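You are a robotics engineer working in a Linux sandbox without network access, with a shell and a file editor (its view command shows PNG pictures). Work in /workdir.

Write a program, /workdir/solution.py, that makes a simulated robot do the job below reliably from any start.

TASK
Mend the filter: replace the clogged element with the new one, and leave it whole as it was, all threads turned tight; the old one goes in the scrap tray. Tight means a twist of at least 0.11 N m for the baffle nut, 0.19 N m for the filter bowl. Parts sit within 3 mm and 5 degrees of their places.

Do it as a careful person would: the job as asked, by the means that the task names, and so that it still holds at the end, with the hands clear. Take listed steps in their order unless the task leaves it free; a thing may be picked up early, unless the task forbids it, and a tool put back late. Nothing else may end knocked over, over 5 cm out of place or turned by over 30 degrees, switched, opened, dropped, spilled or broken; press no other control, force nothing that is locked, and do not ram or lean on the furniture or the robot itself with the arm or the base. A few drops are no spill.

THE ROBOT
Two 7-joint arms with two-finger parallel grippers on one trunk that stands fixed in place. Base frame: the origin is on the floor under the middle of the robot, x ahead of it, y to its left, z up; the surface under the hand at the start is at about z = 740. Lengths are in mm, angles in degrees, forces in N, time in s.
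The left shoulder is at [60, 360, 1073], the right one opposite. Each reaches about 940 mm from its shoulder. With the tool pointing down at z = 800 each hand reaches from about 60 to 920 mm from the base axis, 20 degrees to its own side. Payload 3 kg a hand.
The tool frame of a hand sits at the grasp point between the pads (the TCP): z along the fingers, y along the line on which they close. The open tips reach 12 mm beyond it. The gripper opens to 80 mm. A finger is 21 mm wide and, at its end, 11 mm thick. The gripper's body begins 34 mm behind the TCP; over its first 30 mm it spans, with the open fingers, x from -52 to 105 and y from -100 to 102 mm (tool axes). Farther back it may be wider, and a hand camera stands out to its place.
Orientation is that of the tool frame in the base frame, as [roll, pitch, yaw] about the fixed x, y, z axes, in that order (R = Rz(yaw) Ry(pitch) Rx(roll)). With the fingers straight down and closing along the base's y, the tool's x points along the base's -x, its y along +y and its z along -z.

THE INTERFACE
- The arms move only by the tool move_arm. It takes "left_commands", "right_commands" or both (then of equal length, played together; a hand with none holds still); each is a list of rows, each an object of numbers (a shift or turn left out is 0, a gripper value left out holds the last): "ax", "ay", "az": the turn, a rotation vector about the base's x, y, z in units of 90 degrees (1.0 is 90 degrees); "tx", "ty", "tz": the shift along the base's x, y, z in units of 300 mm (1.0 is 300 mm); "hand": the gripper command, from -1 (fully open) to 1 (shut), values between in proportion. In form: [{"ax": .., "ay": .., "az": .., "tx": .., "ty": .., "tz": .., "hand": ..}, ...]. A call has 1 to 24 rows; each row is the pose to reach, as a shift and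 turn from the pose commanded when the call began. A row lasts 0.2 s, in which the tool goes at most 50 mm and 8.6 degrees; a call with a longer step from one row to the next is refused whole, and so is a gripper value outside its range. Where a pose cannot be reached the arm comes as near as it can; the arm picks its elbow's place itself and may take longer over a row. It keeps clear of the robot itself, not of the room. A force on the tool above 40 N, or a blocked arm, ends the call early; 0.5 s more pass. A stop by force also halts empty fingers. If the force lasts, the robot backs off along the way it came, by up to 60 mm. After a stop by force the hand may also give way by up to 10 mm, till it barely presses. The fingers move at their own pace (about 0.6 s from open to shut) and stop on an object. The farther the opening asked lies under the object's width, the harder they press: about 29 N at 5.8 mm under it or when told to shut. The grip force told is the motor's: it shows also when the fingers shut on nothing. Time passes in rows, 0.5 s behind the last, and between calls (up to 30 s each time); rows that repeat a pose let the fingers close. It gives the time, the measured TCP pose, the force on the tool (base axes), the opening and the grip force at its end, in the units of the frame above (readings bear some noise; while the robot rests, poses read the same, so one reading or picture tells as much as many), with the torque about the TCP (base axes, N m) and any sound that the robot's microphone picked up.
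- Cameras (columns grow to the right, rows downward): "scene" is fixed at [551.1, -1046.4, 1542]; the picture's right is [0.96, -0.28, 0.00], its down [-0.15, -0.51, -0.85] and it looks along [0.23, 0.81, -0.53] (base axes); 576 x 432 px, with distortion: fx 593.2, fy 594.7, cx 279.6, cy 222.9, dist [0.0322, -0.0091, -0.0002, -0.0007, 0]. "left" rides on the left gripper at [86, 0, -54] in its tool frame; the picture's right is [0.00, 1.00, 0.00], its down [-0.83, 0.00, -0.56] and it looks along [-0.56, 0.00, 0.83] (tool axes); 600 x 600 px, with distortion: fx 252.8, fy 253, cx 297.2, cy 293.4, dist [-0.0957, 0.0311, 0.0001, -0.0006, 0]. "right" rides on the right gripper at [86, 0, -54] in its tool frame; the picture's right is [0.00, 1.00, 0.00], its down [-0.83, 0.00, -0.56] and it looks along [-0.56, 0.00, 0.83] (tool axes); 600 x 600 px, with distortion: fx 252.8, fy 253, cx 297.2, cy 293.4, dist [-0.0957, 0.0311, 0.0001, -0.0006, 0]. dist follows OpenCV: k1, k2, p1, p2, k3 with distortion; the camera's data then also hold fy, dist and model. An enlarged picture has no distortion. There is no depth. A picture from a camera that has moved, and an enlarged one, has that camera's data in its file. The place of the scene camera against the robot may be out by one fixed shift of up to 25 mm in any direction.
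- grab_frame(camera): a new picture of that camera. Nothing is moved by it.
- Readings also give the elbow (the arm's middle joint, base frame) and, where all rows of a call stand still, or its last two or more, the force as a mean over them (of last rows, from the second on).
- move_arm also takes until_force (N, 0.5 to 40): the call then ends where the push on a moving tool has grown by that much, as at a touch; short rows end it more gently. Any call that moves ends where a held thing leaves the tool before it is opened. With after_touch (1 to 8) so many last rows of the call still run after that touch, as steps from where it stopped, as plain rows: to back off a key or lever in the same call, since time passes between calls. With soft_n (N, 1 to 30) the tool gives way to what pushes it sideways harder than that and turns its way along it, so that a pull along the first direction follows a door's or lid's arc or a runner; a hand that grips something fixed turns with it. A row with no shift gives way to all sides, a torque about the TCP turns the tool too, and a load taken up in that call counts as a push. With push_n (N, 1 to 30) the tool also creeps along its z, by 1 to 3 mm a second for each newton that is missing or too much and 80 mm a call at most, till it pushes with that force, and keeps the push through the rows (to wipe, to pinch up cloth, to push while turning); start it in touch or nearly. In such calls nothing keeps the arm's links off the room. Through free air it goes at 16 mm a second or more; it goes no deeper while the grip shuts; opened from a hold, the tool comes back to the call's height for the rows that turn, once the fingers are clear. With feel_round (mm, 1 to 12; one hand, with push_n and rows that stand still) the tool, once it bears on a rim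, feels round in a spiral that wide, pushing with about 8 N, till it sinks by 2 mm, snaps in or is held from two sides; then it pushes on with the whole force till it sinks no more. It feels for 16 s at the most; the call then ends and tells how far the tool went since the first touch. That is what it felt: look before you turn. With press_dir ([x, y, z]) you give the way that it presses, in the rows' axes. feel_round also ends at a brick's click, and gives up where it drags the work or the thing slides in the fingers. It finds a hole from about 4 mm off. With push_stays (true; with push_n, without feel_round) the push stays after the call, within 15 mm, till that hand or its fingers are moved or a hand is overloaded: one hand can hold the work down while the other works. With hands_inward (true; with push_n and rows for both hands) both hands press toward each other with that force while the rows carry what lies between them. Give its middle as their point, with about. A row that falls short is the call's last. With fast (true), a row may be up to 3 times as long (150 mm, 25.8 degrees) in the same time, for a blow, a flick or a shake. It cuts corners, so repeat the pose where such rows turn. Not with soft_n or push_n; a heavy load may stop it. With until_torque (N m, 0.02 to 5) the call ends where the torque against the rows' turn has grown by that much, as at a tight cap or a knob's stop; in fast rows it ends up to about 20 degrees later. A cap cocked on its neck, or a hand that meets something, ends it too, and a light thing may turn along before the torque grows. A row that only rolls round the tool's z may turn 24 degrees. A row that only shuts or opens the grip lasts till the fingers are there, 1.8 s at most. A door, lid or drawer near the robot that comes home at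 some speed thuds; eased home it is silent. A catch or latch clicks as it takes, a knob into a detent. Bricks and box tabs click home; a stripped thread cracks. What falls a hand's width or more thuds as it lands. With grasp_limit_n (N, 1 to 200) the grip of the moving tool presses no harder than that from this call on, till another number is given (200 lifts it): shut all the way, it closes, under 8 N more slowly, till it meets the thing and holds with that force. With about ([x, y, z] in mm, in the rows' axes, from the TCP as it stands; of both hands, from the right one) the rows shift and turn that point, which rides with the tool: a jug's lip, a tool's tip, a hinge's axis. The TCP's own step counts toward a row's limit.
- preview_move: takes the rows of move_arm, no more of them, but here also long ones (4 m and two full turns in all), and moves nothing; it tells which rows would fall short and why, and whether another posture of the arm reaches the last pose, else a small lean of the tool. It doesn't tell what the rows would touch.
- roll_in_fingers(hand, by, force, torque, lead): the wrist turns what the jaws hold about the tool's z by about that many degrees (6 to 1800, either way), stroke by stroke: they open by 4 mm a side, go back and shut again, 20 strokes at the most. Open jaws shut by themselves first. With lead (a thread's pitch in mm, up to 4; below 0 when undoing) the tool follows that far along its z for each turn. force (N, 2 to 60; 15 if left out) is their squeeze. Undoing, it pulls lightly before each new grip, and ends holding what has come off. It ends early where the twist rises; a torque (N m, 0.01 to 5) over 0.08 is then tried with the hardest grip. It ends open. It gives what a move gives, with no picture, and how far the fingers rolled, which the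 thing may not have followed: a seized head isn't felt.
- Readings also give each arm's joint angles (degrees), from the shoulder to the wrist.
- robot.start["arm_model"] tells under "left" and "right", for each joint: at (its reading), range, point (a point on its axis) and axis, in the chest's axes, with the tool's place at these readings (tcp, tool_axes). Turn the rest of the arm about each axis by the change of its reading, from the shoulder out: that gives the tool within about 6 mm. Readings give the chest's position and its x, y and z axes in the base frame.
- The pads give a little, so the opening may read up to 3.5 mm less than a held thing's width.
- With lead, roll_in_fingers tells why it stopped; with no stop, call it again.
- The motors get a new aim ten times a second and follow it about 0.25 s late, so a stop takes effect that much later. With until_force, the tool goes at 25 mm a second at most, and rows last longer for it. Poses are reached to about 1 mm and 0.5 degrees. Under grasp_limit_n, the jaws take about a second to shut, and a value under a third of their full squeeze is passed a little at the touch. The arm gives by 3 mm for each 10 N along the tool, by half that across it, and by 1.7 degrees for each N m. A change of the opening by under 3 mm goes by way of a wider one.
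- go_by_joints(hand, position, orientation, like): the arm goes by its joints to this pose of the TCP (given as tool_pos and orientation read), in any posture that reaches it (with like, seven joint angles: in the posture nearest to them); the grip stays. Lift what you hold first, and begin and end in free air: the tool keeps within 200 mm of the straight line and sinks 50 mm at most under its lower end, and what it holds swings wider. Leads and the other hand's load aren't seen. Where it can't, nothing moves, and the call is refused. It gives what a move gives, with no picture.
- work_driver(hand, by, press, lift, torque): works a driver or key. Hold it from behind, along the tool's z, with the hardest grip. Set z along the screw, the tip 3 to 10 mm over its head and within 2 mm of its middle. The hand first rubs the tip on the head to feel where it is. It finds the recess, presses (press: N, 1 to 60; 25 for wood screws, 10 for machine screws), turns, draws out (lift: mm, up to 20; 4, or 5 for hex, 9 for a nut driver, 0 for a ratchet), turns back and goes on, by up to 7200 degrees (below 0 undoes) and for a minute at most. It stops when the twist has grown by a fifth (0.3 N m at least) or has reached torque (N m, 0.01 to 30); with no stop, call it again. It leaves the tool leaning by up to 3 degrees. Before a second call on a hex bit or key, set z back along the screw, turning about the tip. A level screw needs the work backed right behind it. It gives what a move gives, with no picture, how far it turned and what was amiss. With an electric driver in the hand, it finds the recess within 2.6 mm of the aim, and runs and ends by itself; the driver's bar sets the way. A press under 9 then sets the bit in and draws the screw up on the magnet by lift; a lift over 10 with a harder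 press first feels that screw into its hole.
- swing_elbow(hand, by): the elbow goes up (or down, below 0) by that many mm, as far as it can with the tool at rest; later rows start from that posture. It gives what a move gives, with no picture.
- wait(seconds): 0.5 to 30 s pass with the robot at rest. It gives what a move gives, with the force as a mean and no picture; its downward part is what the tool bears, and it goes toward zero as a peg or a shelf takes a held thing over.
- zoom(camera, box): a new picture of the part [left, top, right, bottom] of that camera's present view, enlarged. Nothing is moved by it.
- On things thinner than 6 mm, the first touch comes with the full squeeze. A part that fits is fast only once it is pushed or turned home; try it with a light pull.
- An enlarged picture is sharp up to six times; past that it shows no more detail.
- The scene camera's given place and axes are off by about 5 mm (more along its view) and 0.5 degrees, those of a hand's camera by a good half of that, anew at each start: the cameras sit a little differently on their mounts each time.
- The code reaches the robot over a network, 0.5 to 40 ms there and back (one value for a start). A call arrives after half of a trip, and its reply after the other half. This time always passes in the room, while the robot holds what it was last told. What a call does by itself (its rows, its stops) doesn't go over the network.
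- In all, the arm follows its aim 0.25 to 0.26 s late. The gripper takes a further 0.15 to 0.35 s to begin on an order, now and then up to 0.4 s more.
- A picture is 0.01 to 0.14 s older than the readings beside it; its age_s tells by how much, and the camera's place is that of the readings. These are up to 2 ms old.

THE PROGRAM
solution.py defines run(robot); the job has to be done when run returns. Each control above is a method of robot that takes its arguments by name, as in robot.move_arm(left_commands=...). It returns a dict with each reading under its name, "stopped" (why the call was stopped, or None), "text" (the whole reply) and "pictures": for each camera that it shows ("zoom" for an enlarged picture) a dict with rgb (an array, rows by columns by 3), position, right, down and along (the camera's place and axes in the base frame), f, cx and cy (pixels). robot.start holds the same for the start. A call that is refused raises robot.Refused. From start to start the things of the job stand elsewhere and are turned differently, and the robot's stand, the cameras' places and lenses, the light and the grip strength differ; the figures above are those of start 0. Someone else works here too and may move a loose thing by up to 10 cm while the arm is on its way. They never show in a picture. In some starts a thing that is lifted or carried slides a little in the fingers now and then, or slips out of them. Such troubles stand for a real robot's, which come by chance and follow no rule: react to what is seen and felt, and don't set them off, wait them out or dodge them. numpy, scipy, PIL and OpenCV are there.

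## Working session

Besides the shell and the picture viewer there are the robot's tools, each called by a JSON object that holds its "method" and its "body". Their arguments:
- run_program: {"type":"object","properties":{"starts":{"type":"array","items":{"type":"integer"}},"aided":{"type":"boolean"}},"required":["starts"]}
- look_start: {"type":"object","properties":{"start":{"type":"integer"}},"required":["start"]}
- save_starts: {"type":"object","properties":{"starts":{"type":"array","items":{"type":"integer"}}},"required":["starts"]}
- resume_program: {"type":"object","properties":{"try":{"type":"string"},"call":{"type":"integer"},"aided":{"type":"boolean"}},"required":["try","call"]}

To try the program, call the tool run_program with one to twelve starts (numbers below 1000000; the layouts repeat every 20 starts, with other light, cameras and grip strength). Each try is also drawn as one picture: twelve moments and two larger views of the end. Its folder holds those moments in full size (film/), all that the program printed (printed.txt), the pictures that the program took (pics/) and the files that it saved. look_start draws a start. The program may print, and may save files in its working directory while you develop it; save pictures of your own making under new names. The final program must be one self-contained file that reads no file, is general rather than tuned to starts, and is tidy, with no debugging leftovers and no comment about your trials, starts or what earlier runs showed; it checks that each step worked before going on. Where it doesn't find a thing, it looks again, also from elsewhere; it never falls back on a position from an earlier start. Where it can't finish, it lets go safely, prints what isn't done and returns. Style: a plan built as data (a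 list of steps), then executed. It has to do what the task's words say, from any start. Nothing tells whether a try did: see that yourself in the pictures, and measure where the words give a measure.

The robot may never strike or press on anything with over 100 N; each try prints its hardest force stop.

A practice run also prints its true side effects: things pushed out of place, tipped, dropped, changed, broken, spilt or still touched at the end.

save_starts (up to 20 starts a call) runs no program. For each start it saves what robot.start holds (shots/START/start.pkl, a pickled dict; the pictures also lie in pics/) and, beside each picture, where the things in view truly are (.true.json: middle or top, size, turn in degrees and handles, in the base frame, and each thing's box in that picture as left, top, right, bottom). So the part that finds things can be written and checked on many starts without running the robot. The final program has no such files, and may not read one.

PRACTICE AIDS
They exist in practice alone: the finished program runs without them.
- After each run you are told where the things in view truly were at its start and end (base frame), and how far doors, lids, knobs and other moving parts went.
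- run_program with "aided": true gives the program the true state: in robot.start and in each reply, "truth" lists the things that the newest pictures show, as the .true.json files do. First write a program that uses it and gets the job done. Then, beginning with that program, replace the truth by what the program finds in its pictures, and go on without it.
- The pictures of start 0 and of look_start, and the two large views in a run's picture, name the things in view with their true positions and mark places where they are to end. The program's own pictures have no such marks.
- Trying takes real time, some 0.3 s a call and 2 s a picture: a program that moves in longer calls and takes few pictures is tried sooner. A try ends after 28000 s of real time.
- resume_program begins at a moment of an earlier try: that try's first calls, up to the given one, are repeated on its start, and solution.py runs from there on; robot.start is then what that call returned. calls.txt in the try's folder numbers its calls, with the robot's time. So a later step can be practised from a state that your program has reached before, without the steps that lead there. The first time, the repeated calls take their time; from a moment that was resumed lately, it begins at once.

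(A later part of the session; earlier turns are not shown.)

```bash
cd /workdir; ls; wc -l dev/p*.py; cat dev/build.sh; cat dev/p1.py
```

```text
dev
dev_old_1
dev_old_2
dev_old_3
dev_old_4
dev_old_5
final_v1.py
pics
runs
shots
solution.py
start0
  222 dev/p1.py
  409 dev/p2.py
  249 dev/p3.py
  837 dev/p4.py
    7 dev/pic.py
   31 dev/plan.py
   39 dev/plan2.py
   23 dev/plan3.py
 1817 total
#!/bin/sh
# build.sh final | dev [extra]
cd /workdir
cat dev/p1.py dev/p2.py dev/p3.py dev/p4.py > solution.py
[ "$1" = dev ] && cat dev/log.py $2 >> solution.py
python3 -m py_compile solution.py && rm -rf __pycache__ && wc -l solution.py
"""Change the element of an air filter that is bolted, bowl up, to a service stand.

Lengths are in mm, angles in degrees, forces in N and twists in N m. A round part's pose is the
middle of its foot and the unit vector of its axis. PLAN, at the end, lists the steps of the job.
"""
from collections import namedtuple
from contextlib import suppress
from dataclasses import dataclass
from functools import lru_cache
from itertools import chain, product

import cv2
import numpy as np
from scipy.ndimage import binary_dilation
from scipy.optimize import least_squares
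from scipy.spatial.transform import Rotation

# ----------------------------------------------------------------------------- the things

BENCH = 740.0
UP = np.array([0.0, 0.0, 1.0])

Pose = namedtuple("Pose", "foot axis")
# aim is the twist to which the thread is tightened, a good margin over the least that is asked.
Thread = namedtuple("Thread", "pitch length aim")


@dataclass(frozen=True)
class Part:
    name: str
    colour: str
    drums: tuple  # (radius, from, to) along the axis, from the foot
    bore: float  # radius of the hole that shows in the end faces
    width: float  # where the pads take it
    grip: float  # height of the pads' middle over the foot
    seat: float  # height of the foot over the bench when fitted
    mouth: float  # height over the bench that the foot must clear to come off
    rests: tuple  # (angle of the axis from upright, height of the foot) when left on a flat
    steady: float  # the angle from upright from which it is sure to right itself
    thread: Thread = None

    @property
    def height(self):
        return self.drums[-1][2]

    @property
    def radius(self):
        return self.drums[0][0]

    @property
    def perch(self):
        """Height of the foot over the bench when put on the filter, before any screwing."""
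        return self.seat + (self.thread.length if self.thread else 0)

    @property
    def opening(self):
        return round(self.width + 20)

    @property
    def thinnest(self):
        """The least that the opening reads while the part is between the pads."""
        return min(self.width, self.height) - 4.5

    @property
    def middle(self):
        """Height of the middle of what is not see-through."""
        return self.drums[0][2] / 2 if self.height > 50 else self.height / 2


TUBE = dict(drums=((11.4, 0, 32),), bore=6.6, width=23, grip=20.5, seat=76, mouth=118,
            rests=((0, 0), (90, 11.5)), steady=16)
OLD = Part("clogged element", "brown", **TUBE)
NEW = Part("new element", "white", **TUBE)
NUT = Part("baffle nut", "black", ((16, 0, 2.5), (12.8, 2.5, 16)), bore=3.5, width=26, grip=14,
           seat=108, mouth=118, rests=((0, 0), (102.5, 16.1), (180, 16)), steady=40,
           thread=Thread(pitch=1.0, length=6.0, aim=0.22))
BOWL = Part("filter bowl", "black", ((23.2, 0, 20), (21, 20, 73), (5.3, 88, 92), (3.6, 92, 100)),
            bore=0, width=42, grip=65.5, seat=62, mouth=124, rests=((0, 0), (92.5, 24.2)), steady=8,
            thread=Thread(pitch=1.5, length=4.5, aim=0.3))

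# The four screws of the stand's plate, from the filter's axis.
SCREWS = np.array([[-35, -50, 0], [-35, 50, 0], [35, 50, 0], [35, -50, 0]], float)
SCREW_TOP = 11.4
PLATE, HEAD, PORTS = (45, 60, 8), (33, 26, 62), (11, 52, 54)  # half length, half width, height
TRAY, TRAY_FLOOR = (45, 60, 35), 4.0
BOARD_WIDTH, BOARD_FACE, BOARD_LEAN = 420, 297, 27


class Trouble(Exception):
    """A step did not work."""


class Slip(Exception):
    """A carried part has left the fingers, above xy."""

    def __init__(self, part, xy):
        super().__init__(f"the {part.name} slipped out of the fingers")
        self.part, self.xy = part, xy


# ----------------------------------------------------------------------------- geometry

def unit(v):
    return v / (np.linalg.norm(v, axis=-1, keepdims=True) + 1e-12)


def distance(a, b):
    return np.linalg.norm(np.subtract(a, b), axis=-1)


def turn(axis, degrees):
    return Rotation.from_rotvec(np.multiply.outer(degrees, axis), degrees=True)


def wrap(degrees):
    return (degrees + 180) % 360 - 180


def angle_between(a, b):
    return np.degrees(np.arccos(np.clip(np.dot(unit(a), unit(b)), -1, 1)))


def heading(v):
    return np.degrees(np.arctan2(v[..., 1], v[..., 0]))


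def direction(tip, toward):
    """The unit vector that leans from upright by tip, toward that heading."""
    tip, toward = np.broadcast_arrays(np.radians(tip), np.radians(toward))
    return np.stack([np.sin(tip) * np.cos(toward), np.sin(tip) * np.sin(toward), np.cos(tip)], -1)


def upright(xy, z=BENCH):
    return Pose(np.r_[xy[:2], z], UP)


def is_lying(pose):
    return abs(pose.axis[2]) < 0.9


def middle_of(part, pose):
    return pose.foot + part.middle * pose.axis


def end_for_end(part, pose):
    return Pose(pose.foot + part.height * pose.axis, -pose.axis)


class Box:
    def __init__(self, centre, half, rotation=Rotation.identity()):
        self.centre, self.half = np.array(centre, float), np.array(half, float)
        self.axes = rotation.as_matrix()
        self.top = self.centre[2] + np.abs(self.axes[2]) @ self.half

    @classmethod
    def standing(cls, xy, size, yaw):
        return cls([*xy[:2], BENCH + size[2] / 2], [size[0], size[1], size[2] / 2], turn(UP, yaw))

    @classmethod
    def between(cls, low, high):
        return cls(np.add(low, high) / 2, np.abs(np.subtract(high, low)) / 2)

    def distance(self, points):
        out = np.abs((points - self.centre) @ self.axes) - self.half
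        return np.linalg.norm(np.maximum(out, 0), axis=-1) + np.minimum(out.max(-1), 0)

    def covers(self, xy, inset=0):
        """For an upright box: whether that place lies under it, by so much or more."""
        return (np.abs((xy - self.centre[:2]) @ self.axes[:2, :2]) < self.half[:2] - inset).all(-1)

    def skin(self, spacing=1e9):
        """Points on the surface; by default just the corners."""
        ticks = [np.linspace(-1, 1, int(np.ceil(2 * h / spacing)) + 1) for h in self.half]
        grid = np.array(list(product(*ticks)))
        return self.centre + (grid[np.abs(grid).max(1) == 1] * self.half) @ self.axes.T


class Drum:
    def __init__(self, pose, radius, low, high):
        self.centre = pose.foot + pose.axis * (low + high) / 2
        self.axis, self.radius, self.half = pose.axis, radius, (high - low) / 2
        steep = np.abs(self.axis[..., 2]).clip(0, 1)
        self.top = self.centre[..., 2] + self.half * steep + radius * np.sqrt(1 - steep ** 2)

    def distance(self, points):
        rel = points - self.centre
        along = rel @ self.axis
        across = distance(rel, along[..., None] * self.axis) - self.radius
        along = np.abs(along) - self.half
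        outside = np.hypot(np.maximum(along, 0), np.maximum(across, 0))
        return outside + np.minimum(np.maximum(along, across), 0)

    def skin(self, spacing=1e9):
        side = unit(np.cross(self.axis, [0.3, 0.9, 0.1]))
        ring = turn(self.axis, np.arange(0, 360, 30)).apply(side) * self.radius
        levels = np.linspace(-self.half, self.half, int(np.ceil(2 * self.half / spacing)) + 1)
        return np.concatenate([self.centre + ring + self.axis * h for h in levels])


def solids(part, pose, margin=0):
    return [Drum(pose, radius + margin, low - margin, high + margin)
            for radius, low, high in part.drums]


def has_room(part, pose, obstacles):
    """For one pose or many: whether the part could be there without standing in something else."""
    return np.all([body.distance(drum.centre) > min(drum.radius, drum.half) - 9
                   for body, drum in product(obstacles, solids(part, pose))], axis=0)


def stand_solids(xy, yaw):
    foot, screws = upright(xy), xy + turn(UP, yaw).apply(SCREWS)[:, :2]
    return ([Box.standing(xy, size, yaw) for size in (PLATE, HEAD, PORTS)]
            + [Drum(foot, 20, 62, 76), Drum(foot, 5.5, 76, 118)]
            + [Drum(upright(screw), 5, PLATE[2], SCREW_TOP) for screw in screws])


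def tray_solids(xy, yaw):
    (a, b, height), spin = TRAY, turn(UP, yaw)
    walls = [((side * (a - 3), 0, 0), (3, b, height)) for side in (-1, 1)]
    walls += [((0, side * (b - 3), 0), (a, 3, height)) for side in (-1, 1)]
    return [Box.standing(xy + spin.apply(offset)[:2], size, yaw) for offset, size in walls]
```

```bash
cd /workdir; cat dev/p2.py
```

```text
# ----------------------------------------------------------------------------- seeing

# The edge scores from which a picture counts as showing a part, and as showing it beyond doubt.
LIKELY, SURE = 0.42, 0.55
# From above, the edges of an upright nut include those of one that is upside down.
UPSIDE_DOWN_DOUBT = 0.05


class View:
    """An enlarged, and so undistorted, picture.

    mount corrects the camera's given place and axes; grey is how that camera shows the bench.
    """

    def __init__(self, picture, mount=np.zeros(6), grey=np.zeros(3)):
        given = np.array([picture[name] for name in ("right", "down", "along")])
        self.picture, self.grey = picture, np.float32(grey)
        self.eye = picture["position"] + mount[:3] @ given
        self.axes = Rotation.from_rotvec(mount[3:], degrees=True).as_matrix().T @ given
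        self.f, self.centre = picture["f"], np.array([picture["cx"], picture["cy"]])
        self.blurs = {}

    def project(self, points):
        local = (points - self.eye) @ self.axes.T
        return self.centre + self.f * local[..., :2] / np.maximum(local[..., 2:], 1.0)

    def cast(self, points, z):
        """The places (x, y) at that height which the camera sees in line with the points."""
        rays = points - self.eye
        return self.eye[:2] + rays[..., :2] * (z - self.eye[2]) / rays[..., 2:]

    def sigma_for(self, mm, pose):
        """The blur, in half pixels, that matches so many mm at that pose's distance."""
        return max(0.8, round(2 * mm * self.f / distance(pose.foot[0], self.eye)) / 2)

    def tones(self, sigma):
        """The colours, blurred, as logs of their ratio to the bench's."""
        if sigma not in self.blurs:
            logs = np.log(self.picture["rgb"].astype(np.float32) + 12) - self.grey
            self.blurs[sigma] = cv2.GaussianBlur(logs, (0, 0), sigma)
        return self.blurs[sigma]

    def cover(self, bodies, margin=3):
        """1 where the picture is free of these bodies, else 0."""
        free = np.ones(self.picture["rgb"].shape[:2], np.uint8)
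        for body in bodies:
            corners = np.clip(self.project(body.skin()), -1e4, 1e4).astype(np.int32)
            cv2.fillConvexPoly(free, cv2.convexHull(corners), 0)
        return cv2.erode(free, np.ones((2 * margin + 1,) * 2, np.uint8)).astype(np.float32)


def best(fits):
    """Of (score, finding), the one with the highest score."""
    return max(fits, key=lambda fit: fit[0], default=(0, None))


def sample(image, pixels):
    pixels = pixels.astype(np.float32)
    return cv2.remap(image, pixels[..., 0], pixels[..., 1], cv2.INTER_LINEAR)


class Chart:
    """A level grid of points; a view drawn on it shows that plane as seen from straight above."""

    def __init__(self, centre, half, step, z):
        self.step = step
        ticks = [c + step * np.arange(-round(h / step), round(h / step) + 1)
                 for c, h in zip(centre, half)]
        self.points = np.stack(np.broadcast_arrays(ticks[0][:, None], ticks[1][None], z), -1)

    def draw(self, view, hidden=(), sigma=0.6):
        """The view's tones on the grid, and where they are in sight."""
        pixels = view.project(self.points)
        return sample(view.tones(sigma), pixels), sample(view.cover(hidden), pixels) > 0.99

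    def blur(self, image, mm, weight):
        weight = weight.astype(np.float32)
        smooth = [cv2.GaussianBlur(x, (0, 0), mm / self.step) for x in (image * weight, weight)]
        return smooth[0] / (smooth[1] + 1e-3)

    def peak(self, image):
        return self.points.reshape(-1, 3)[image.argmax()]

    def patches(self, mask, least):
        """The connected patches of at least that area, each as points, the largest first."""
        count, labels, stats, _ = cv2.connectedComponentsWithStats(mask.astype(np.uint8))
        order = sorted(range(1, count), key=lambda i: -stats[i, cv2.CC_STAT_AREA])
        return [self.points[labels == i][:, :2] for i in order
                if stats[i, cv2.CC_STAT_AREA] * self.step ** 2 >= least]


def bench_chart(step=2.0, z=BENCH):
    return Chart((820, 0), (320, 720), step, z)


def hue(tones, colour):
    r, g, b = np.moveaxis(tones, -1, 0)
    if colour == "blue":
        return b - r > 0.6
    if colour == "green":
        return g - np.maximum(r, b) > 0.25
    if colour == "red":
        return (r - g > 0.8) & (g - b < 0.3 * (r - g))
    if colour == "brown":
        return (r - g > 0.3) & (g - b > 0.3 * (r - g)) & (g - b < 1.3 * (r - g))
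    if colour == "brass":
        return (g - b > 0.25) & (g - b > r - g) & (r > g)
    return np.ptp(tones, axis=-1) < 0.3


def rectangle(points):
    """Middle, half sizes (short side first) and yaw of the least rectangle round the points."""
    centre, (a, b), yaw = cv2.minAreaRect(points.astype(np.float32))
    if a > b:
        a, b, yaw = b, a, yaw + 90
    return np.array(centre), np.array([a, b]) / 2, (yaw + 90) % 180 - 90


def find_board(chart, drawings):
    """The leaning instruction board, by the dark-to-bright step along its foot."""
    steps, far_half = [], chart.points[..., 0] > chart.points[..., 0].mean()
    for tones, seen in drawings:
        grey = tones.mean(-1)
        step = np.minimum(np.roll(grey, -3, 0), np.roll(grey, -6, 0)) - np.roll(grey, 2, 0)
        valid = far_half & np.roll(seen, -6, 0) & np.roll(seen, 2, 0) & (np.roll(grey, -3, 0) > 0)
        steps.append(np.clip(step / 0.3, 0, 1) * valid)
    steps = np.max(steps, axis=0).astype(np.float32)
    steps[-8:] = 0
    reach = int(BOARD_WIDTH / 2 / chart.step)
    fits = []
    for yaw in np.arange(-40, 41, 1.0):
        line = np.zeros((2 * reach + 1,) * 2, np.float32)
        along = np.arange(-reach, reach + 1)
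        line[np.rint(reach - along * np.sin(np.radians(yaw))).astype(int),
             np.rint(reach + along * np.cos(np.radians(yaw))).astype(int)] += 1 / len(along)
        score = cv2.filter2D(steps, -1, line, borderType=cv2.BORDER_CONSTANT)
        fits.append((score.max(), (chart.peak(score), yaw)))
    score, (foot, yaw) = best(fits)
    if score < 0.35:
        return []
    rotation = turn(UP, yaw) * turn([0, 1, 0], BOARD_LEAN)
    return [Box(foot + rotation.apply([30, 0, BOARD_FACE / 2]),
                [30, BOARD_WIDTH / 2 + 15, BOARD_FACE / 2], rotation)]


def find_binders(chart, drawings):
    """A tall box over each big green patch."""
    green = np.any([hue(tones, "green") & seen for tones, seen in drawings], axis=0)
    return [Box.standing(centre, (*half + 10, 330), yaw)
            for centre, half, yaw in map(rectangle, chart.patches(green, 2500))]


def find_bench(chart, drawings):
    """Two opposite corners of the bench top, which is the widest stretch of even grey."""
    even = []
    for tones, seen in drawings:
        grey = tones.mean(-1)
        slope = np.hypot(*np.gradient(cv2.GaussianBlur(grey, (0, 0), 1), chart.step))
        even.append(seen & hue(tones, "plain") & (np.abs(grey) < 0.4) & (slope < 0.012))
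    even = cv2.erode(np.any(even, axis=0).astype(np.uint8), np.ones((5, 5), np.uint8))
    for top in chart.patches(even, 1e5):
        return top.min(0), top.max(0)
    raise Trouble("the bench is not in sight")


def find_tray(view, hidden):
    """The tray's middle and yaw, from the outline that its red rim and foot make together."""
    chart = bench_chart(1.5, BENCH + TRAY[2])
    tones, seen = chart.draw(view, hidden)
    patches = chart.patches(hue(tones, "red") & seen, 6000)
    if not patches:
        return None
    hull = cv2.convexHull(patches[0].astype(np.float32))[:, 0]
    ways = direction(90, np.arange(0, 360, 10))[:, :2]
    extent = (hull @ ways.T).max(0)

    def misfit(guess):
        corners = Box.standing(guess[:2], np.subtract(TRAY, (8, 8, 0)), guess[2]).skin()
        return (view.cast(corners, BENCH + TRAY[2]) @ ways.T).max(0) + 5 - extent

    centre, _, yaw = rectangle(hull)
    fit = min((least_squares(misfit, [*centre, yaw + d]) for d in (0, 90)), key=lambda f: f.cost)
    return (fit.x[:2], fit.x[2]) if np.abs(fit.fun).max() < 8 else None


def shows_tray(view, xy, yaw, hidden):
    """Whether the picture is red all along what it shows of the tray's walls, if that is there."""
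    chart, tray = Chart(xy, (80, 80), 1.5, BENCH + TRAY[2]), Box.standing(xy, TRAY, yaw)
    tones, seen = chart.draw(view, hidden)
    walls = tray.covers(chart.points[..., :2], 5) & ~tray.covers(chart.points[..., :2], 11)
    in_sight = max((walls & seen).sum(), walls.sum() / 2)
    return (hue(tones, "red") & walls & seen).sum() > 0.85 * in_sight


def screw_match(view, chart):
    """How like a screw head (a bright ring round a dark socket) each place of the chart looks."""
    red = np.exp(chart.draw(view)[0][..., 0])
    reach = round(6 / chart.step)
    radius = np.hypot(*np.mgrid[-reach:reach + 1, -reach:reach + 1]) * chart.step
    ring = ((radius > 2.5) & (radius < 5)).astype(np.float32)
    ring = cv2.GaussianBlur(ring, (0, 0), 0.3 / chart.step)
    return np.pad(cv2.matchTemplate(red, ring, cv2.TM_CCOEFF_NORMED), reach), red


def find_screw_pattern(view, xy):
    """The stand's middle and yaw near xy, by at least three of its four screws."""
    chart = Chart(xy, (110, 110), 0.5, BENCH + SCREW_TOP)
    match = cv2.dilate(screw_match(view, chart)[0], np.ones((7, 7), np.uint8))
    fits = []
    for yaw in np.arange(-90, 90, 1.5):
        shifts = np.rint(turn(UP, yaw).apply(SCREWS)[:, :2] / chart.step).astype(int)
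        layers = np.array([np.roll(match, -shift, (0, 1)) for shift in shifts])
        score = (layers.sum(0) - 0.8 * layers.min(0)) / 3.2
        fits.append((score.max(), (chart.peak(score)[:2], yaw)))
    score, stand = best(fits)
    return stand if score > 0.6 else None


def find_screws(view, xy, yaw):
    """(screw, pixel) for each screw of the stand that shows clearly."""
    found = []
    for screw in SCREWS:
        chart = Chart(xy + turn(UP, yaw).apply(screw)[:2], (15, 15), 0.2, BENCH + SCREW_TOP)
        match, red = screw_match(view, chart)
        if match.max() < 0.75:
            continue
        spot = chart.peak(match)
        for _ in range(3):
            radius = distance(chart.points, spot)
            bright = np.median(red[(radius > 3.2) & (radius < 4)])
            contrast = max(bright - np.median(red[radius < 1.5]), 1)
            socket = np.clip(2 * (bright - red) / contrast - 0.5, 0, 1) * (radius < 3.5)
            spot = np.average(chart.points.reshape(-1, 3), axis=0, weights=socket.ravel() + 1e-9)
        found.append((screw, view.project(spot)))
    return found


def solve_mount(sightings, xy, yaw):
    """(mount, stand's middle, its yaw, error in pixels) from many (picture, screw, pixel)."""
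    def misfit(guess):
        place, spin = np.array([*guess[6:8], BENCH + SCREW_TOP + guess[8]]), turn(UP, guess[9])
        errors = [View(picture, guess[:6]).project(place + spin.apply(screw)) - pixel
                  for picture, screw, pixel in sightings]
        priors = np.r_[guess[:3] / 2.5, guess[3:6] / 0.25, guess[8] / 0.5]
        return np.r_[np.concatenate(errors) / 0.5, priors]

    fit = least_squares(misfit, np.r_[np.zeros(6), xy, 0, yaw], loss="soft_l1")
    return fit.x[:6], fit.x[6:8], fit.x[9], 0.5 * np.median(np.abs(fit.fun[:2 * len(sightings)]))


def outline(part, pose, eye):
    """Points on the part's edges for many poses at once, their tangents, and which are in sight."""
    foot, axis = pose.foot[:, None], pose.axis[:, None]
    level = ((eye - foot) * axis).sum(-1)
    toward = eye - foot - level[..., None] * axis
    away, toward = np.linalg.norm(toward, axis=-1), unit(toward)
    aside = np.cross(axis, toward)
    rows = []

    def add(radius, angle, height, round_edge, shows=True):
        rows.append(np.broadcast_arrays(radius, angle + 0 * level, height, round_edge, shows))

    for radius, low, high in part.drums:
        graze = np.arccos(np.minimum(radius / away, 1))
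        arc = np.linspace(-1, 1, int(np.clip(2 * radius, 10, 28)))[None] * 0.97
        add(radius, arc * np.where(level > high, np.pi, graze), high, 1)
        add(radius, arc * np.where(level < low, np.pi, graze), low, 1)
        heights = np.linspace(low, high, int(np.clip((high - low) / 3, 1, 10)) + 2)[None, 1:-1]
        for side in (-1, 1):
            add(radius, side * graze, heights, 0, away > radius)
    if part.bore:
        add(part.bore, np.linspace(-3, 3, 16)[None], np.where(level > 0, part.height, 0), 1,
            (level > part.height) | (level < 0))
    radius, angle, height, round_edge, shows = (np.concatenate(c, 1) for c in zip(*rows))
    x, y = radius * np.cos(angle), radius * np.sin(angle)
    # A point is out of sight if the line from it to the eye runs through a solid drum.
    for size, low, high in part.drums[:2] if part is NUT else part.drums[:1]:
        rise = np.where(np.abs(level - height) < 1e-6, 1e-6, level - height)
        enter, leave = np.sort(np.clip([(low - height) / rise, (high - height) / rise], 0, 1), 0)
        nearest = np.clip((x * (x - away) + y * y) / ((away - x) ** 2 + y * y), enter, leave)
        inside = np.hypot(x + (away - x) * nearest, y * (1 - nearest)) < size - 0.3
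        shows = shows & ~(inside & (leave - enter > 1e-3))
    points = foot + x[..., None] * toward + y[..., None] * aside + height[..., None] * axis
    around = unit(x[..., None] * aside - y[..., None] * toward)
    return points, np.where(round_edge[..., None] > 0, around, axis), shows


def edge_score(view, part, pose, sigma):
    """For many poses: the share (0 to 1) of the part's edges along which the picture has one."""
    points, tangents, shows = outline(part, pose, view.eye)
    pixels = view.project(points)
    normals = unit(view.project(points + tangents) - pixels)[..., ::-1] * [sigma, -sigma]
    tones = view.tones(sigma)
    step = distance(sample(tones, pixels + normals), sample(tones, pixels - normals))
    last = np.array(tones.shape[1::-1]) - 1
    framed = ((pixels > 2 * sigma) & (pixels < last - 2 * sigma)).all(-1)
    return (step / (step + 0.1) * (shows & framed)).sum(1) / np.maximum(shows.sum(1), 1)


def refine(view, part, make_pose, guess, step, crowd=120):
    """Search round the guess, from blurred to sharp, for the pose that fits the picture's edges."""
    rng = np.random.default_rng(0)
    mean, cov = np.array(guess, float), np.diag([0.7 * step, 0.7 * step, 8.0]) ** 2
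    for mm in np.geomspace(step / 2, 0.2, 4 + round(2 * step)):
        tries = np.vstack([mean, rng.multivariate_normal(mean, cov, crowd)])
        poses = make_pose(tries)
        scores = edge_score(view, part, poses, view.sigma_for(mm, poses))
        elite = tries[np.argsort(-scores)[:crowd // 12]]
        mean, cov = elite[:crowd // 40].mean(0), 1.5 * np.cov(elite.T) + 0.05 * cov
    pose = make_pose(mean[None])
    score = edge_score(view, part, pose, view.sigma_for(0.2, pose))[0]
    return score, Pose(pose.foot[0], pose.axis[0])


def fit_resting(view, part, xy, spread, floor_at, obstacles):
    """(score, pose) for each way the part may rest, its thick end's middle within spread of xy."""
    for tip, height in part.rests:
        def make_pose(rows):
            axis = direction(tip, rows[:, 2])
            feet = np.c_[rows[:, :2] - part.middle * axis[:, :2], floor_at(rows[:, :2]) + height]
            return Pose(feet, axis)

        lying = 0 < tip < 180
        step = 3 if lying else 1.5
        ticks = np.arange(-spread, spread + 1, step)
        headings = np.arange(0, 180 if tip == 90 else 360, 12) if lying else [0]
        grid = np.array(list(product(xy[0] + ticks, xy[1] + ticks, headings)))
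        poses = make_pose(grid)
        scores = edge_score(view, part, poses, view.sigma_for(step / 2, poses))
        scores *= has_room(part, poses, obstacles)
        for _ in range(3):
            guess = grid[scores.argmax()]
            score, pose = refine(view, part, make_pose, guess, step)
            if has_room(part, pose, obstacles):
                yield score - UPSIDE_DOWN_DOUBT * (tip == 180), pose
            if lying:
                scores[np.abs(wrap(grid[:, 2] - guess[2])) < 40] = 0
            else:
                scores[distance(grid, guess) < 4] = 0


def fit_on_axis(view, part, xy, low, high):
    """(score, pose) of the part upright within a mm or so of xy, its foot between two heights."""
    foot = np.array([*xy, (low + high) / 2])
    for step, span, sigma in ((1.0, (high - low) / 2, 3.0), (0.4, 2.0, 2.0)):
        play = np.arange(-1.2, 1.3, 0.4) if step < 1 else (-1, 0, 1)
        shifts = np.array(list(product(play, play, np.arange(-span, span + 0.1, step))))
        feet = [*xy, foot[2]] + shifts
        scores = edge_score(view, part, Pose(feet, np.tile(UP, (len(feet), 1))), sigma)
        scores -= 0.005 * np.square(shifts[:, :2]).sum(1)
        foot = feet[scores.argmax()]
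    return scores.max(), Pose(foot, UP)


def share_in_sight(part, pose, eye, obstacles):
    """How much (0 to 1) of the part's edges the obstacles leave to be seen from there."""
    points, _, shows = outline(part, Pose(pose.foot[None], pose.axis[None]), eye)
    rays = points[shows] + unit(eye - points[shows]) * np.arange(6, 160, 4)[:, None, None]
    return np.all([body.distance(rays) > 0 for body in obstacles], axis=(0, 1)).mean()


def shows_colour(view, part, pose):
    def tones_on(drums):
        return view.tones(1.0)[view.cover(drums, 0) == 0]

    drums = solids(part, pose)
    if part is BOWL:
        drain, drums = tones_on(drums[2:]), drums[:1]
        behind_wall = angle_between(pose.axis, view.eye - pose.foot) > 110
        if not behind_wall and hue(drain, "brass").sum() <= 0.1 * len(drain):
            return False
    tones = tones_on(drums)
    dark = tones.mean(-1) < -0.5
    if part.colour == "brown":
        return hue(tones, "brown").sum() > 0.4 * len(tones)
    return (hue(tones, "plain") & (dark == (part.colour == "black"))).sum() > 0.12 * len(tones)


def likely_spots(view, colour, hidden, margin):
    """Where a small thing of that colour may lie on the bench, the likeliest first.

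    margin(xy) tells how far in from the bench's edges a place is.
    """
    chart = bench_chart(2.0, BENCH + (22 if colour == "white" else 12))
    tones, seen = chart.draw(view, hidden)
    on_bench = seen & (margin(view.cast(chart.points, BENCH)) > 0)
    grey, plain = tones.mean(-1), hue(tones, "plain")
    if colour == "brown":
        strength, least = chart.blur(hue(tones, "brown"), 7, seen), 0.3
    elif colour == "black":
        shade = chart.blur(grey, 40, on_bench & (grey > -0.5)) - grey
        dark = plain * np.clip((shade - 0.2) / 0.4, 0, 1)
        strength, least = chart.blur(dark, 9, on_bench) - chart.blur(dark, 30, on_bench), 0.12
    else:
        grey = np.where(plain, np.maximum(grey, -0.4), -0.2)
        bright = np.maximum(grey - chart.blur(grey, 18, on_bench), 0)
        strength, least = chart.blur(bright, 6, seen) - chart.blur(bright, 18, seen), 0.025
    strength = (strength * seen * (margin(chart.points[..., :2]) > -10)).astype(np.float32)
    peaks = (strength > least) & (strength == cv2.dilate(strength, np.ones((17, 17), np.uint8)))
    return list(chart.points[peaks][np.argsort(-strength[peaks]), :2])


def is_bare(view, xy, hidden):
    """Whether nothing with a sharp edge shows on the bench round xy."""
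    chart = Chart(xy, (40, 40), 1.0, BENCH)
    tones, seen = chart.draw(view, hidden, 1.0)
    slope = np.linalg.norm(np.gradient(tones, axis=(0, 1)), axis=(0, 3))
    return ((slope > 0.08) & seen).sum() < 40
```

```bash
cd /workdir; cat dev/p3.py
```

```text
# ----------------------------------------------------------------------------- the hands
# A stance is [x, y, z, yaw, lean]: the tool points down at that place, turned by yaw about the
# upright and by lean about its closing line. A hold is a part's pose in the tool's frame.

PAD = np.array([0.0, 0.0, 3.5])
CAMERA = np.array([86.0, 0.0, -54.0])
CAMERA_AXES = np.array([[0, 1, 0], [-0.83, 0, -0.56], [-0.56, 0, 0.83]])
SHOULDER = np.array([60.0, 360.0, 0.0])  # the left one, from the chest
WRIST_BEHIND, WRIST_ASIDE, WRIST_REACH = 207, 88, 712
FOREARM = 62  # its radius
WRIST_PLAY = 150  # how far the wrist is turned either way from the middle of its range
MOST_LEAN = 50
RELEASE = 12  # by how much the fingers open to let go
ROOMY = 22  # a clearance beyond which more is no better


def attitude(stance):
    return turn(UP, stance[..., 3]) * turn([0, 1, 0], 180 + stance[..., 4])


def raised(stance, mm):
    return stance + np.multiply.outer(mm, [0, 0, 1, 0, 0])


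def carried(hold, stance):
    rotation = attitude(stance)
    return Pose(stance[:3] + rotation.apply(hold.foot), rotation.apply(hold.axis))


def hold_of(pose, stance):
    back = attitude(stance).inv()
    return Pose(back.apply(pose.foot - stance[:3]), back.apply(pose.axis))


def slant_of(hold):
    return np.degrees(np.arctan2(hold.axis[0], -hold.axis[2]))


def stance_for(in_tool, place, yaw, lean):
    """The stance at each yaw that brings a point of the tool's frame to the place."""
    stance = np.stack(np.broadcast_arrays(*place, yaw, lean), -1)
    stance[..., :3] -= attitude(stance).apply(in_tool)
    return stance


def spaced(path, step, twist):
    """The way along the path, from after its start, in stances at most step and twist apart."""
    change = np.diff(path, axis=0)
    rows = np.maximum(np.linalg.norm(change[:, :3], axis=1) / step,
                      np.linalg.norm(change[:, 3:], axis=1) / twist)
    gone = np.r_[0, np.cumsum(rows + 1e-9)]
    marks = np.linspace(0, gone[-1], int(np.ceil(gone[-1])) + 1)[1:]
    return np.stack([np.interp(marks, gone, column) for column in np.transpose(path)], -1)


def fingers(gap):
    """The fingers and the gripper's face, as boxes (from, to) in the tool's frame."""
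    return [((-24, -103, -60), (24, 103, -34))] + [
        box for side in (-1, 1) for box in (
            ((-10, side * gap / 2, -8), (10, side * (gap / 2 + 15), 12)),
            ((-11, side * (gap / 2 + 6), -34), (11, side * (gap / 2 + 26), -8)))]


@lru_cache(maxsize=None)
def hand_skin(*gaps):
    """Points on the wrist, the camera and the gripper at these openings, in the tool's frame."""
    boxes = sorted({box for gap in gaps for box in fingers(gap)})
    boxes += [((-32, -103, -112), (32, 103, -34)), ((-53, -17, -82), (-28, 17, -44)),
              ((30, -16, -84), (111, 16, -48))]
    tool = Pose(np.zeros(3), UP)
    bodies = [Box.between(*box) for box in boxes]
    bodies += [Drum(tool, 90, -160, -115), Drum(tool, 70, -280, -160)]
    dome = 55 * direction(*np.mgrid[15:106:15, 0:360:15]).reshape(-1, 3)
    bulges = [dome + [0, y, -81] for y in (-55, 55)]
    return np.concatenate([body.skin(14) for body in bodies] + bulges)


class Hand:
    """One arm: it keeps count of the pose that it was last told, which all rows start from."""

    def __init__(self, robot, name, side):
        self.robot, self.name, self.side = robot, name, side
        self.shoulder = robot.start["chest position"] + SHOULDER * [1, side, 1]
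        self.lens = robot.start["pictures"][name]
        self.mount, self.grey = np.zeros(6), np.zeros(3)
        self.filter_axis = self.part = self.hold = None
        self.reply = robot.start
        self.adopt_measured(-side * 45)

    def reading(self, name):
        return np.array(self.reply[f"{self.name}_{name}"])

    def measured(self):
        rotation = Rotation.from_euler("xyz", self.reading("orientation"), degrees=True)
        return self.reading("tool_pos"), rotation

    def adopt_measured(self, yaw_near):
        self.point, self.rotation = self.measured()
        closing, along = self.rotation.apply([[0, 1, 0], [0, 0, 1]])
        yaw = yaw_near + wrap(heading(closing) - 90 - yaw_near)
        lean = np.degrees(np.arctan2(-along @ direction(90, yaw), -along[2]))
        self.stance = np.array([*self.point, yaw, lean])

    def middle_yaw(self, place):
        """The yaw at which the wrist stands in the middle of its range."""
        return heading(place[..., :2] - self.shoulder[:2]) - 45 * self.side

    def unwrap(self, place, yaw):
        return self.middle_yaw(place) + wrap(yaw - self.middle_yaw(place))

    def wrist(self, stance):
        """The wrist's middle: behind the tool, and off its axis on the shoulder's side."""
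        along = attitude(stance).apply([0, 0, 1])
        behind = stance[..., :3] - WRIST_BEHIND * along
        return behind + WRIST_ASIDE * unit(np.cross(along, np.cross(self.shoulder - behind, along)))

    def spare_reach(self, stance):
        return WRIST_REACH - distance(self.wrist(stance), self.shoulder)

    def clearance(self, stances, skin, obstacles):
        """At each stance: how near the skin and the forearm come to each obstacle and the bench."""
        points = stances[:, None, :3] + skin @ attitude(stances).as_matrix().transpose(0, 2, 1)
        wrist = self.wrist(stances)[:, None]
        forearm = wrist + unit(self.shoulder - wrist) * [[0], [60], [120]]
        points = np.concatenate([points, forearm], 1)
        girth = np.r_[np.zeros(len(skin)), 3 * [FOREARM]]
        heights = points[..., 2] - girth
        least, near = heights.min(0), np.full((len(obstacles), len(stances)), np.inf)
        for row, body in zip(near, obstacles):
            level = least < body.top + ROOMY
            if level.any():
                row[:] = (body.distance(points[:, level]) - girth[level]).min(1)
        return near, heights.min(1) - BENCH

    def drawn_in(self, stances, spare=3):
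        """The stances, moved toward the shoulder as far as the arm's reach asks."""
        stances = np.array(stances, float)
        for _ in range(5):
            short = np.maximum(spare - self.spare_reach(stances), 0)
            stances[..., :2] += short[..., None] * unit(self.shoulder[:2] - stances[..., :2])
        return stances

    def rows(self, path):
        rows, last = [], np.zeros(3)
        for stance in path:
            spin = (attitude(stance) * self.rotation.inv()).as_rotvec(degrees=True)
            last = min((spin + 360 * k * unit(spin) for k in (0, -1, 1)),
                       key=lambda option: distance(option, last))
            values = np.r_[(stance[:3] - self.point) / 300, last / 90].tolist()
            rows.append(dict(zip(("tx", "ty", "tz", "ax", "ay", "az"), values)))
        return rows

    def can_reach(self, stances):
        """Whether the arm can go through these stances, from where it is."""
        legs = zip([self.stance, *stances], stances)
        rows = self.rows(np.vstack([spaced(leg, 400, 60) for leg in legs]))
        reply = self.robot.preview_move(**{f"{self.name}_commands": rows[:24]})
        return f"{self.name} hand would fall short" not in reply

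    def send(self, rows, **options):
        self.reply = self.robot.move_arm(**{f"{self.name}_commands": rows}, **options)

    def follow(self, path, **options):
        """Go through the stances. True if a stop that the options ask for cut the way short."""
        for first in range(0, len(path), 24):
            leg = path[first:first + 24]
            self.send(self.rows(leg), **options)
            point, rotation = self.measured()
            lag = (rotation * attitude(leg).inv()).magnitude() * 100 + distance(point, leg[:, :3])
            astray = lag[-1] > 12
            if self.reply["stopped"] or astray or "push_n" in options:
                self.adopt_measured(leg[lag.argmin(), 3])
            else:
                self.stance, self.point, self.rotation = leg[-1], leg[-1, :3], attitude(leg[-1])
            self.check_load()
            if self.reply["stopped"] and options:
                return True
            if (self.reply["stopped"] or astray) and not options:
                raise Trouble(f"the {self.name} hand was held up on its way")
        return False

    def move(self, stance, step=40, twist=8, **options):
        return self.follow(spaced([self.stance, stance], step, twist), **options)

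    def roll(self, stance, **options):
        """Turn to the stance about the upright tool's own axis, which allows longer rows."""
        return self.move(stance, 0.9, 21, **options)

    def settle(self, stance):
        """Come to rest at the stance, taking out what the count of the pose has drifted."""
        self.move(stance, 15)
        for _ in range(3):
            point, rotation = self.measured()
            error = rotation * self.rotation.inv()
            if np.abs(point - self.point).max() < 0.45 and np.degrees(error.magnitude()) < 0.4:
                break
            self.point = self.point + 0.6 * (point - self.point)
            self.rotation = Rotation.from_rotvec(0.6 * error.as_rotvec()) * self.rotation
            self.follow(np.array([stance, stance]))

    def open(self, gap):
        self.part = self.hold = None
        self.send([{"hand": 1 - min(gap, 80) / 40}])

    def let_go(self):
        self.open(self.reading("finger_gap") + RELEASE)

    def shut_on(self, part):
        self.send([{"hand": 1}])
        if self.reading("finger_gap") < part.thinnest:
            raise Trouble(f"the fingers did not close on the {part.name}")

    def check_load(self):
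        if self.part and self.reading("finger_gap") < self.part.thinnest:
            slip = Slip(self.part, self.load_pose().foot[:2])
            self.part = self.hold = None
            raise slip

    def load_pose(self):
        point, rotation = self.measured()
        return Pose(point + rotation.apply(self.hold.foot), rotation.apply(self.hold.axis))

    def view(self, target=None, radius=None):
        """The camera's whole view, or the part of it that shows so much round the target."""
        middle, half = np.array([300, 300]), 300
        if target is not None:
            point, rotation = self.measured()
            local = CAMERA_AXES @ (rotation.inv().apply(target - point) - CAMERA)
            scale = self.lens["f"] / max(local[2], 1)
            half = int(np.clip(scale * radius, 50, 300))
            pixel = [self.lens["cx"], self.lens["cy"]] + scale * local[:2]
            middle = np.clip(pixel, half, 600 - half)
        box = [int(edge) for edge in (*middle - half, *middle + half)]
        picture = self.robot.zoom(camera=self.name, box=box)["pictures"]["zoom"]
        return View(picture, self.mount, self.grey)

    def blinkers(self):
        """What of the hand and its load stands in its own camera's way."""
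        point, rotation = self.measured()
        boxes = [Box.between(*box) for box in fingers(self.reading("finger_gap"))]
        own = [Box(point + rotation.apply(box.centre), box.half + 2, rotation) for box in boxes]
        return own + (solids(self.part, self.load_pose(), 4) if self.part else [])

    def skin(self):
        """Points on the hand and its load, in the tool's frame."""
        load = solids(self.part, self.hold) if self.part else []
        gap = round(self.reading("finger_gap").item())
        return np.concatenate([hand_skin(gap)] + [drum.skin(10) for drum in load])
```

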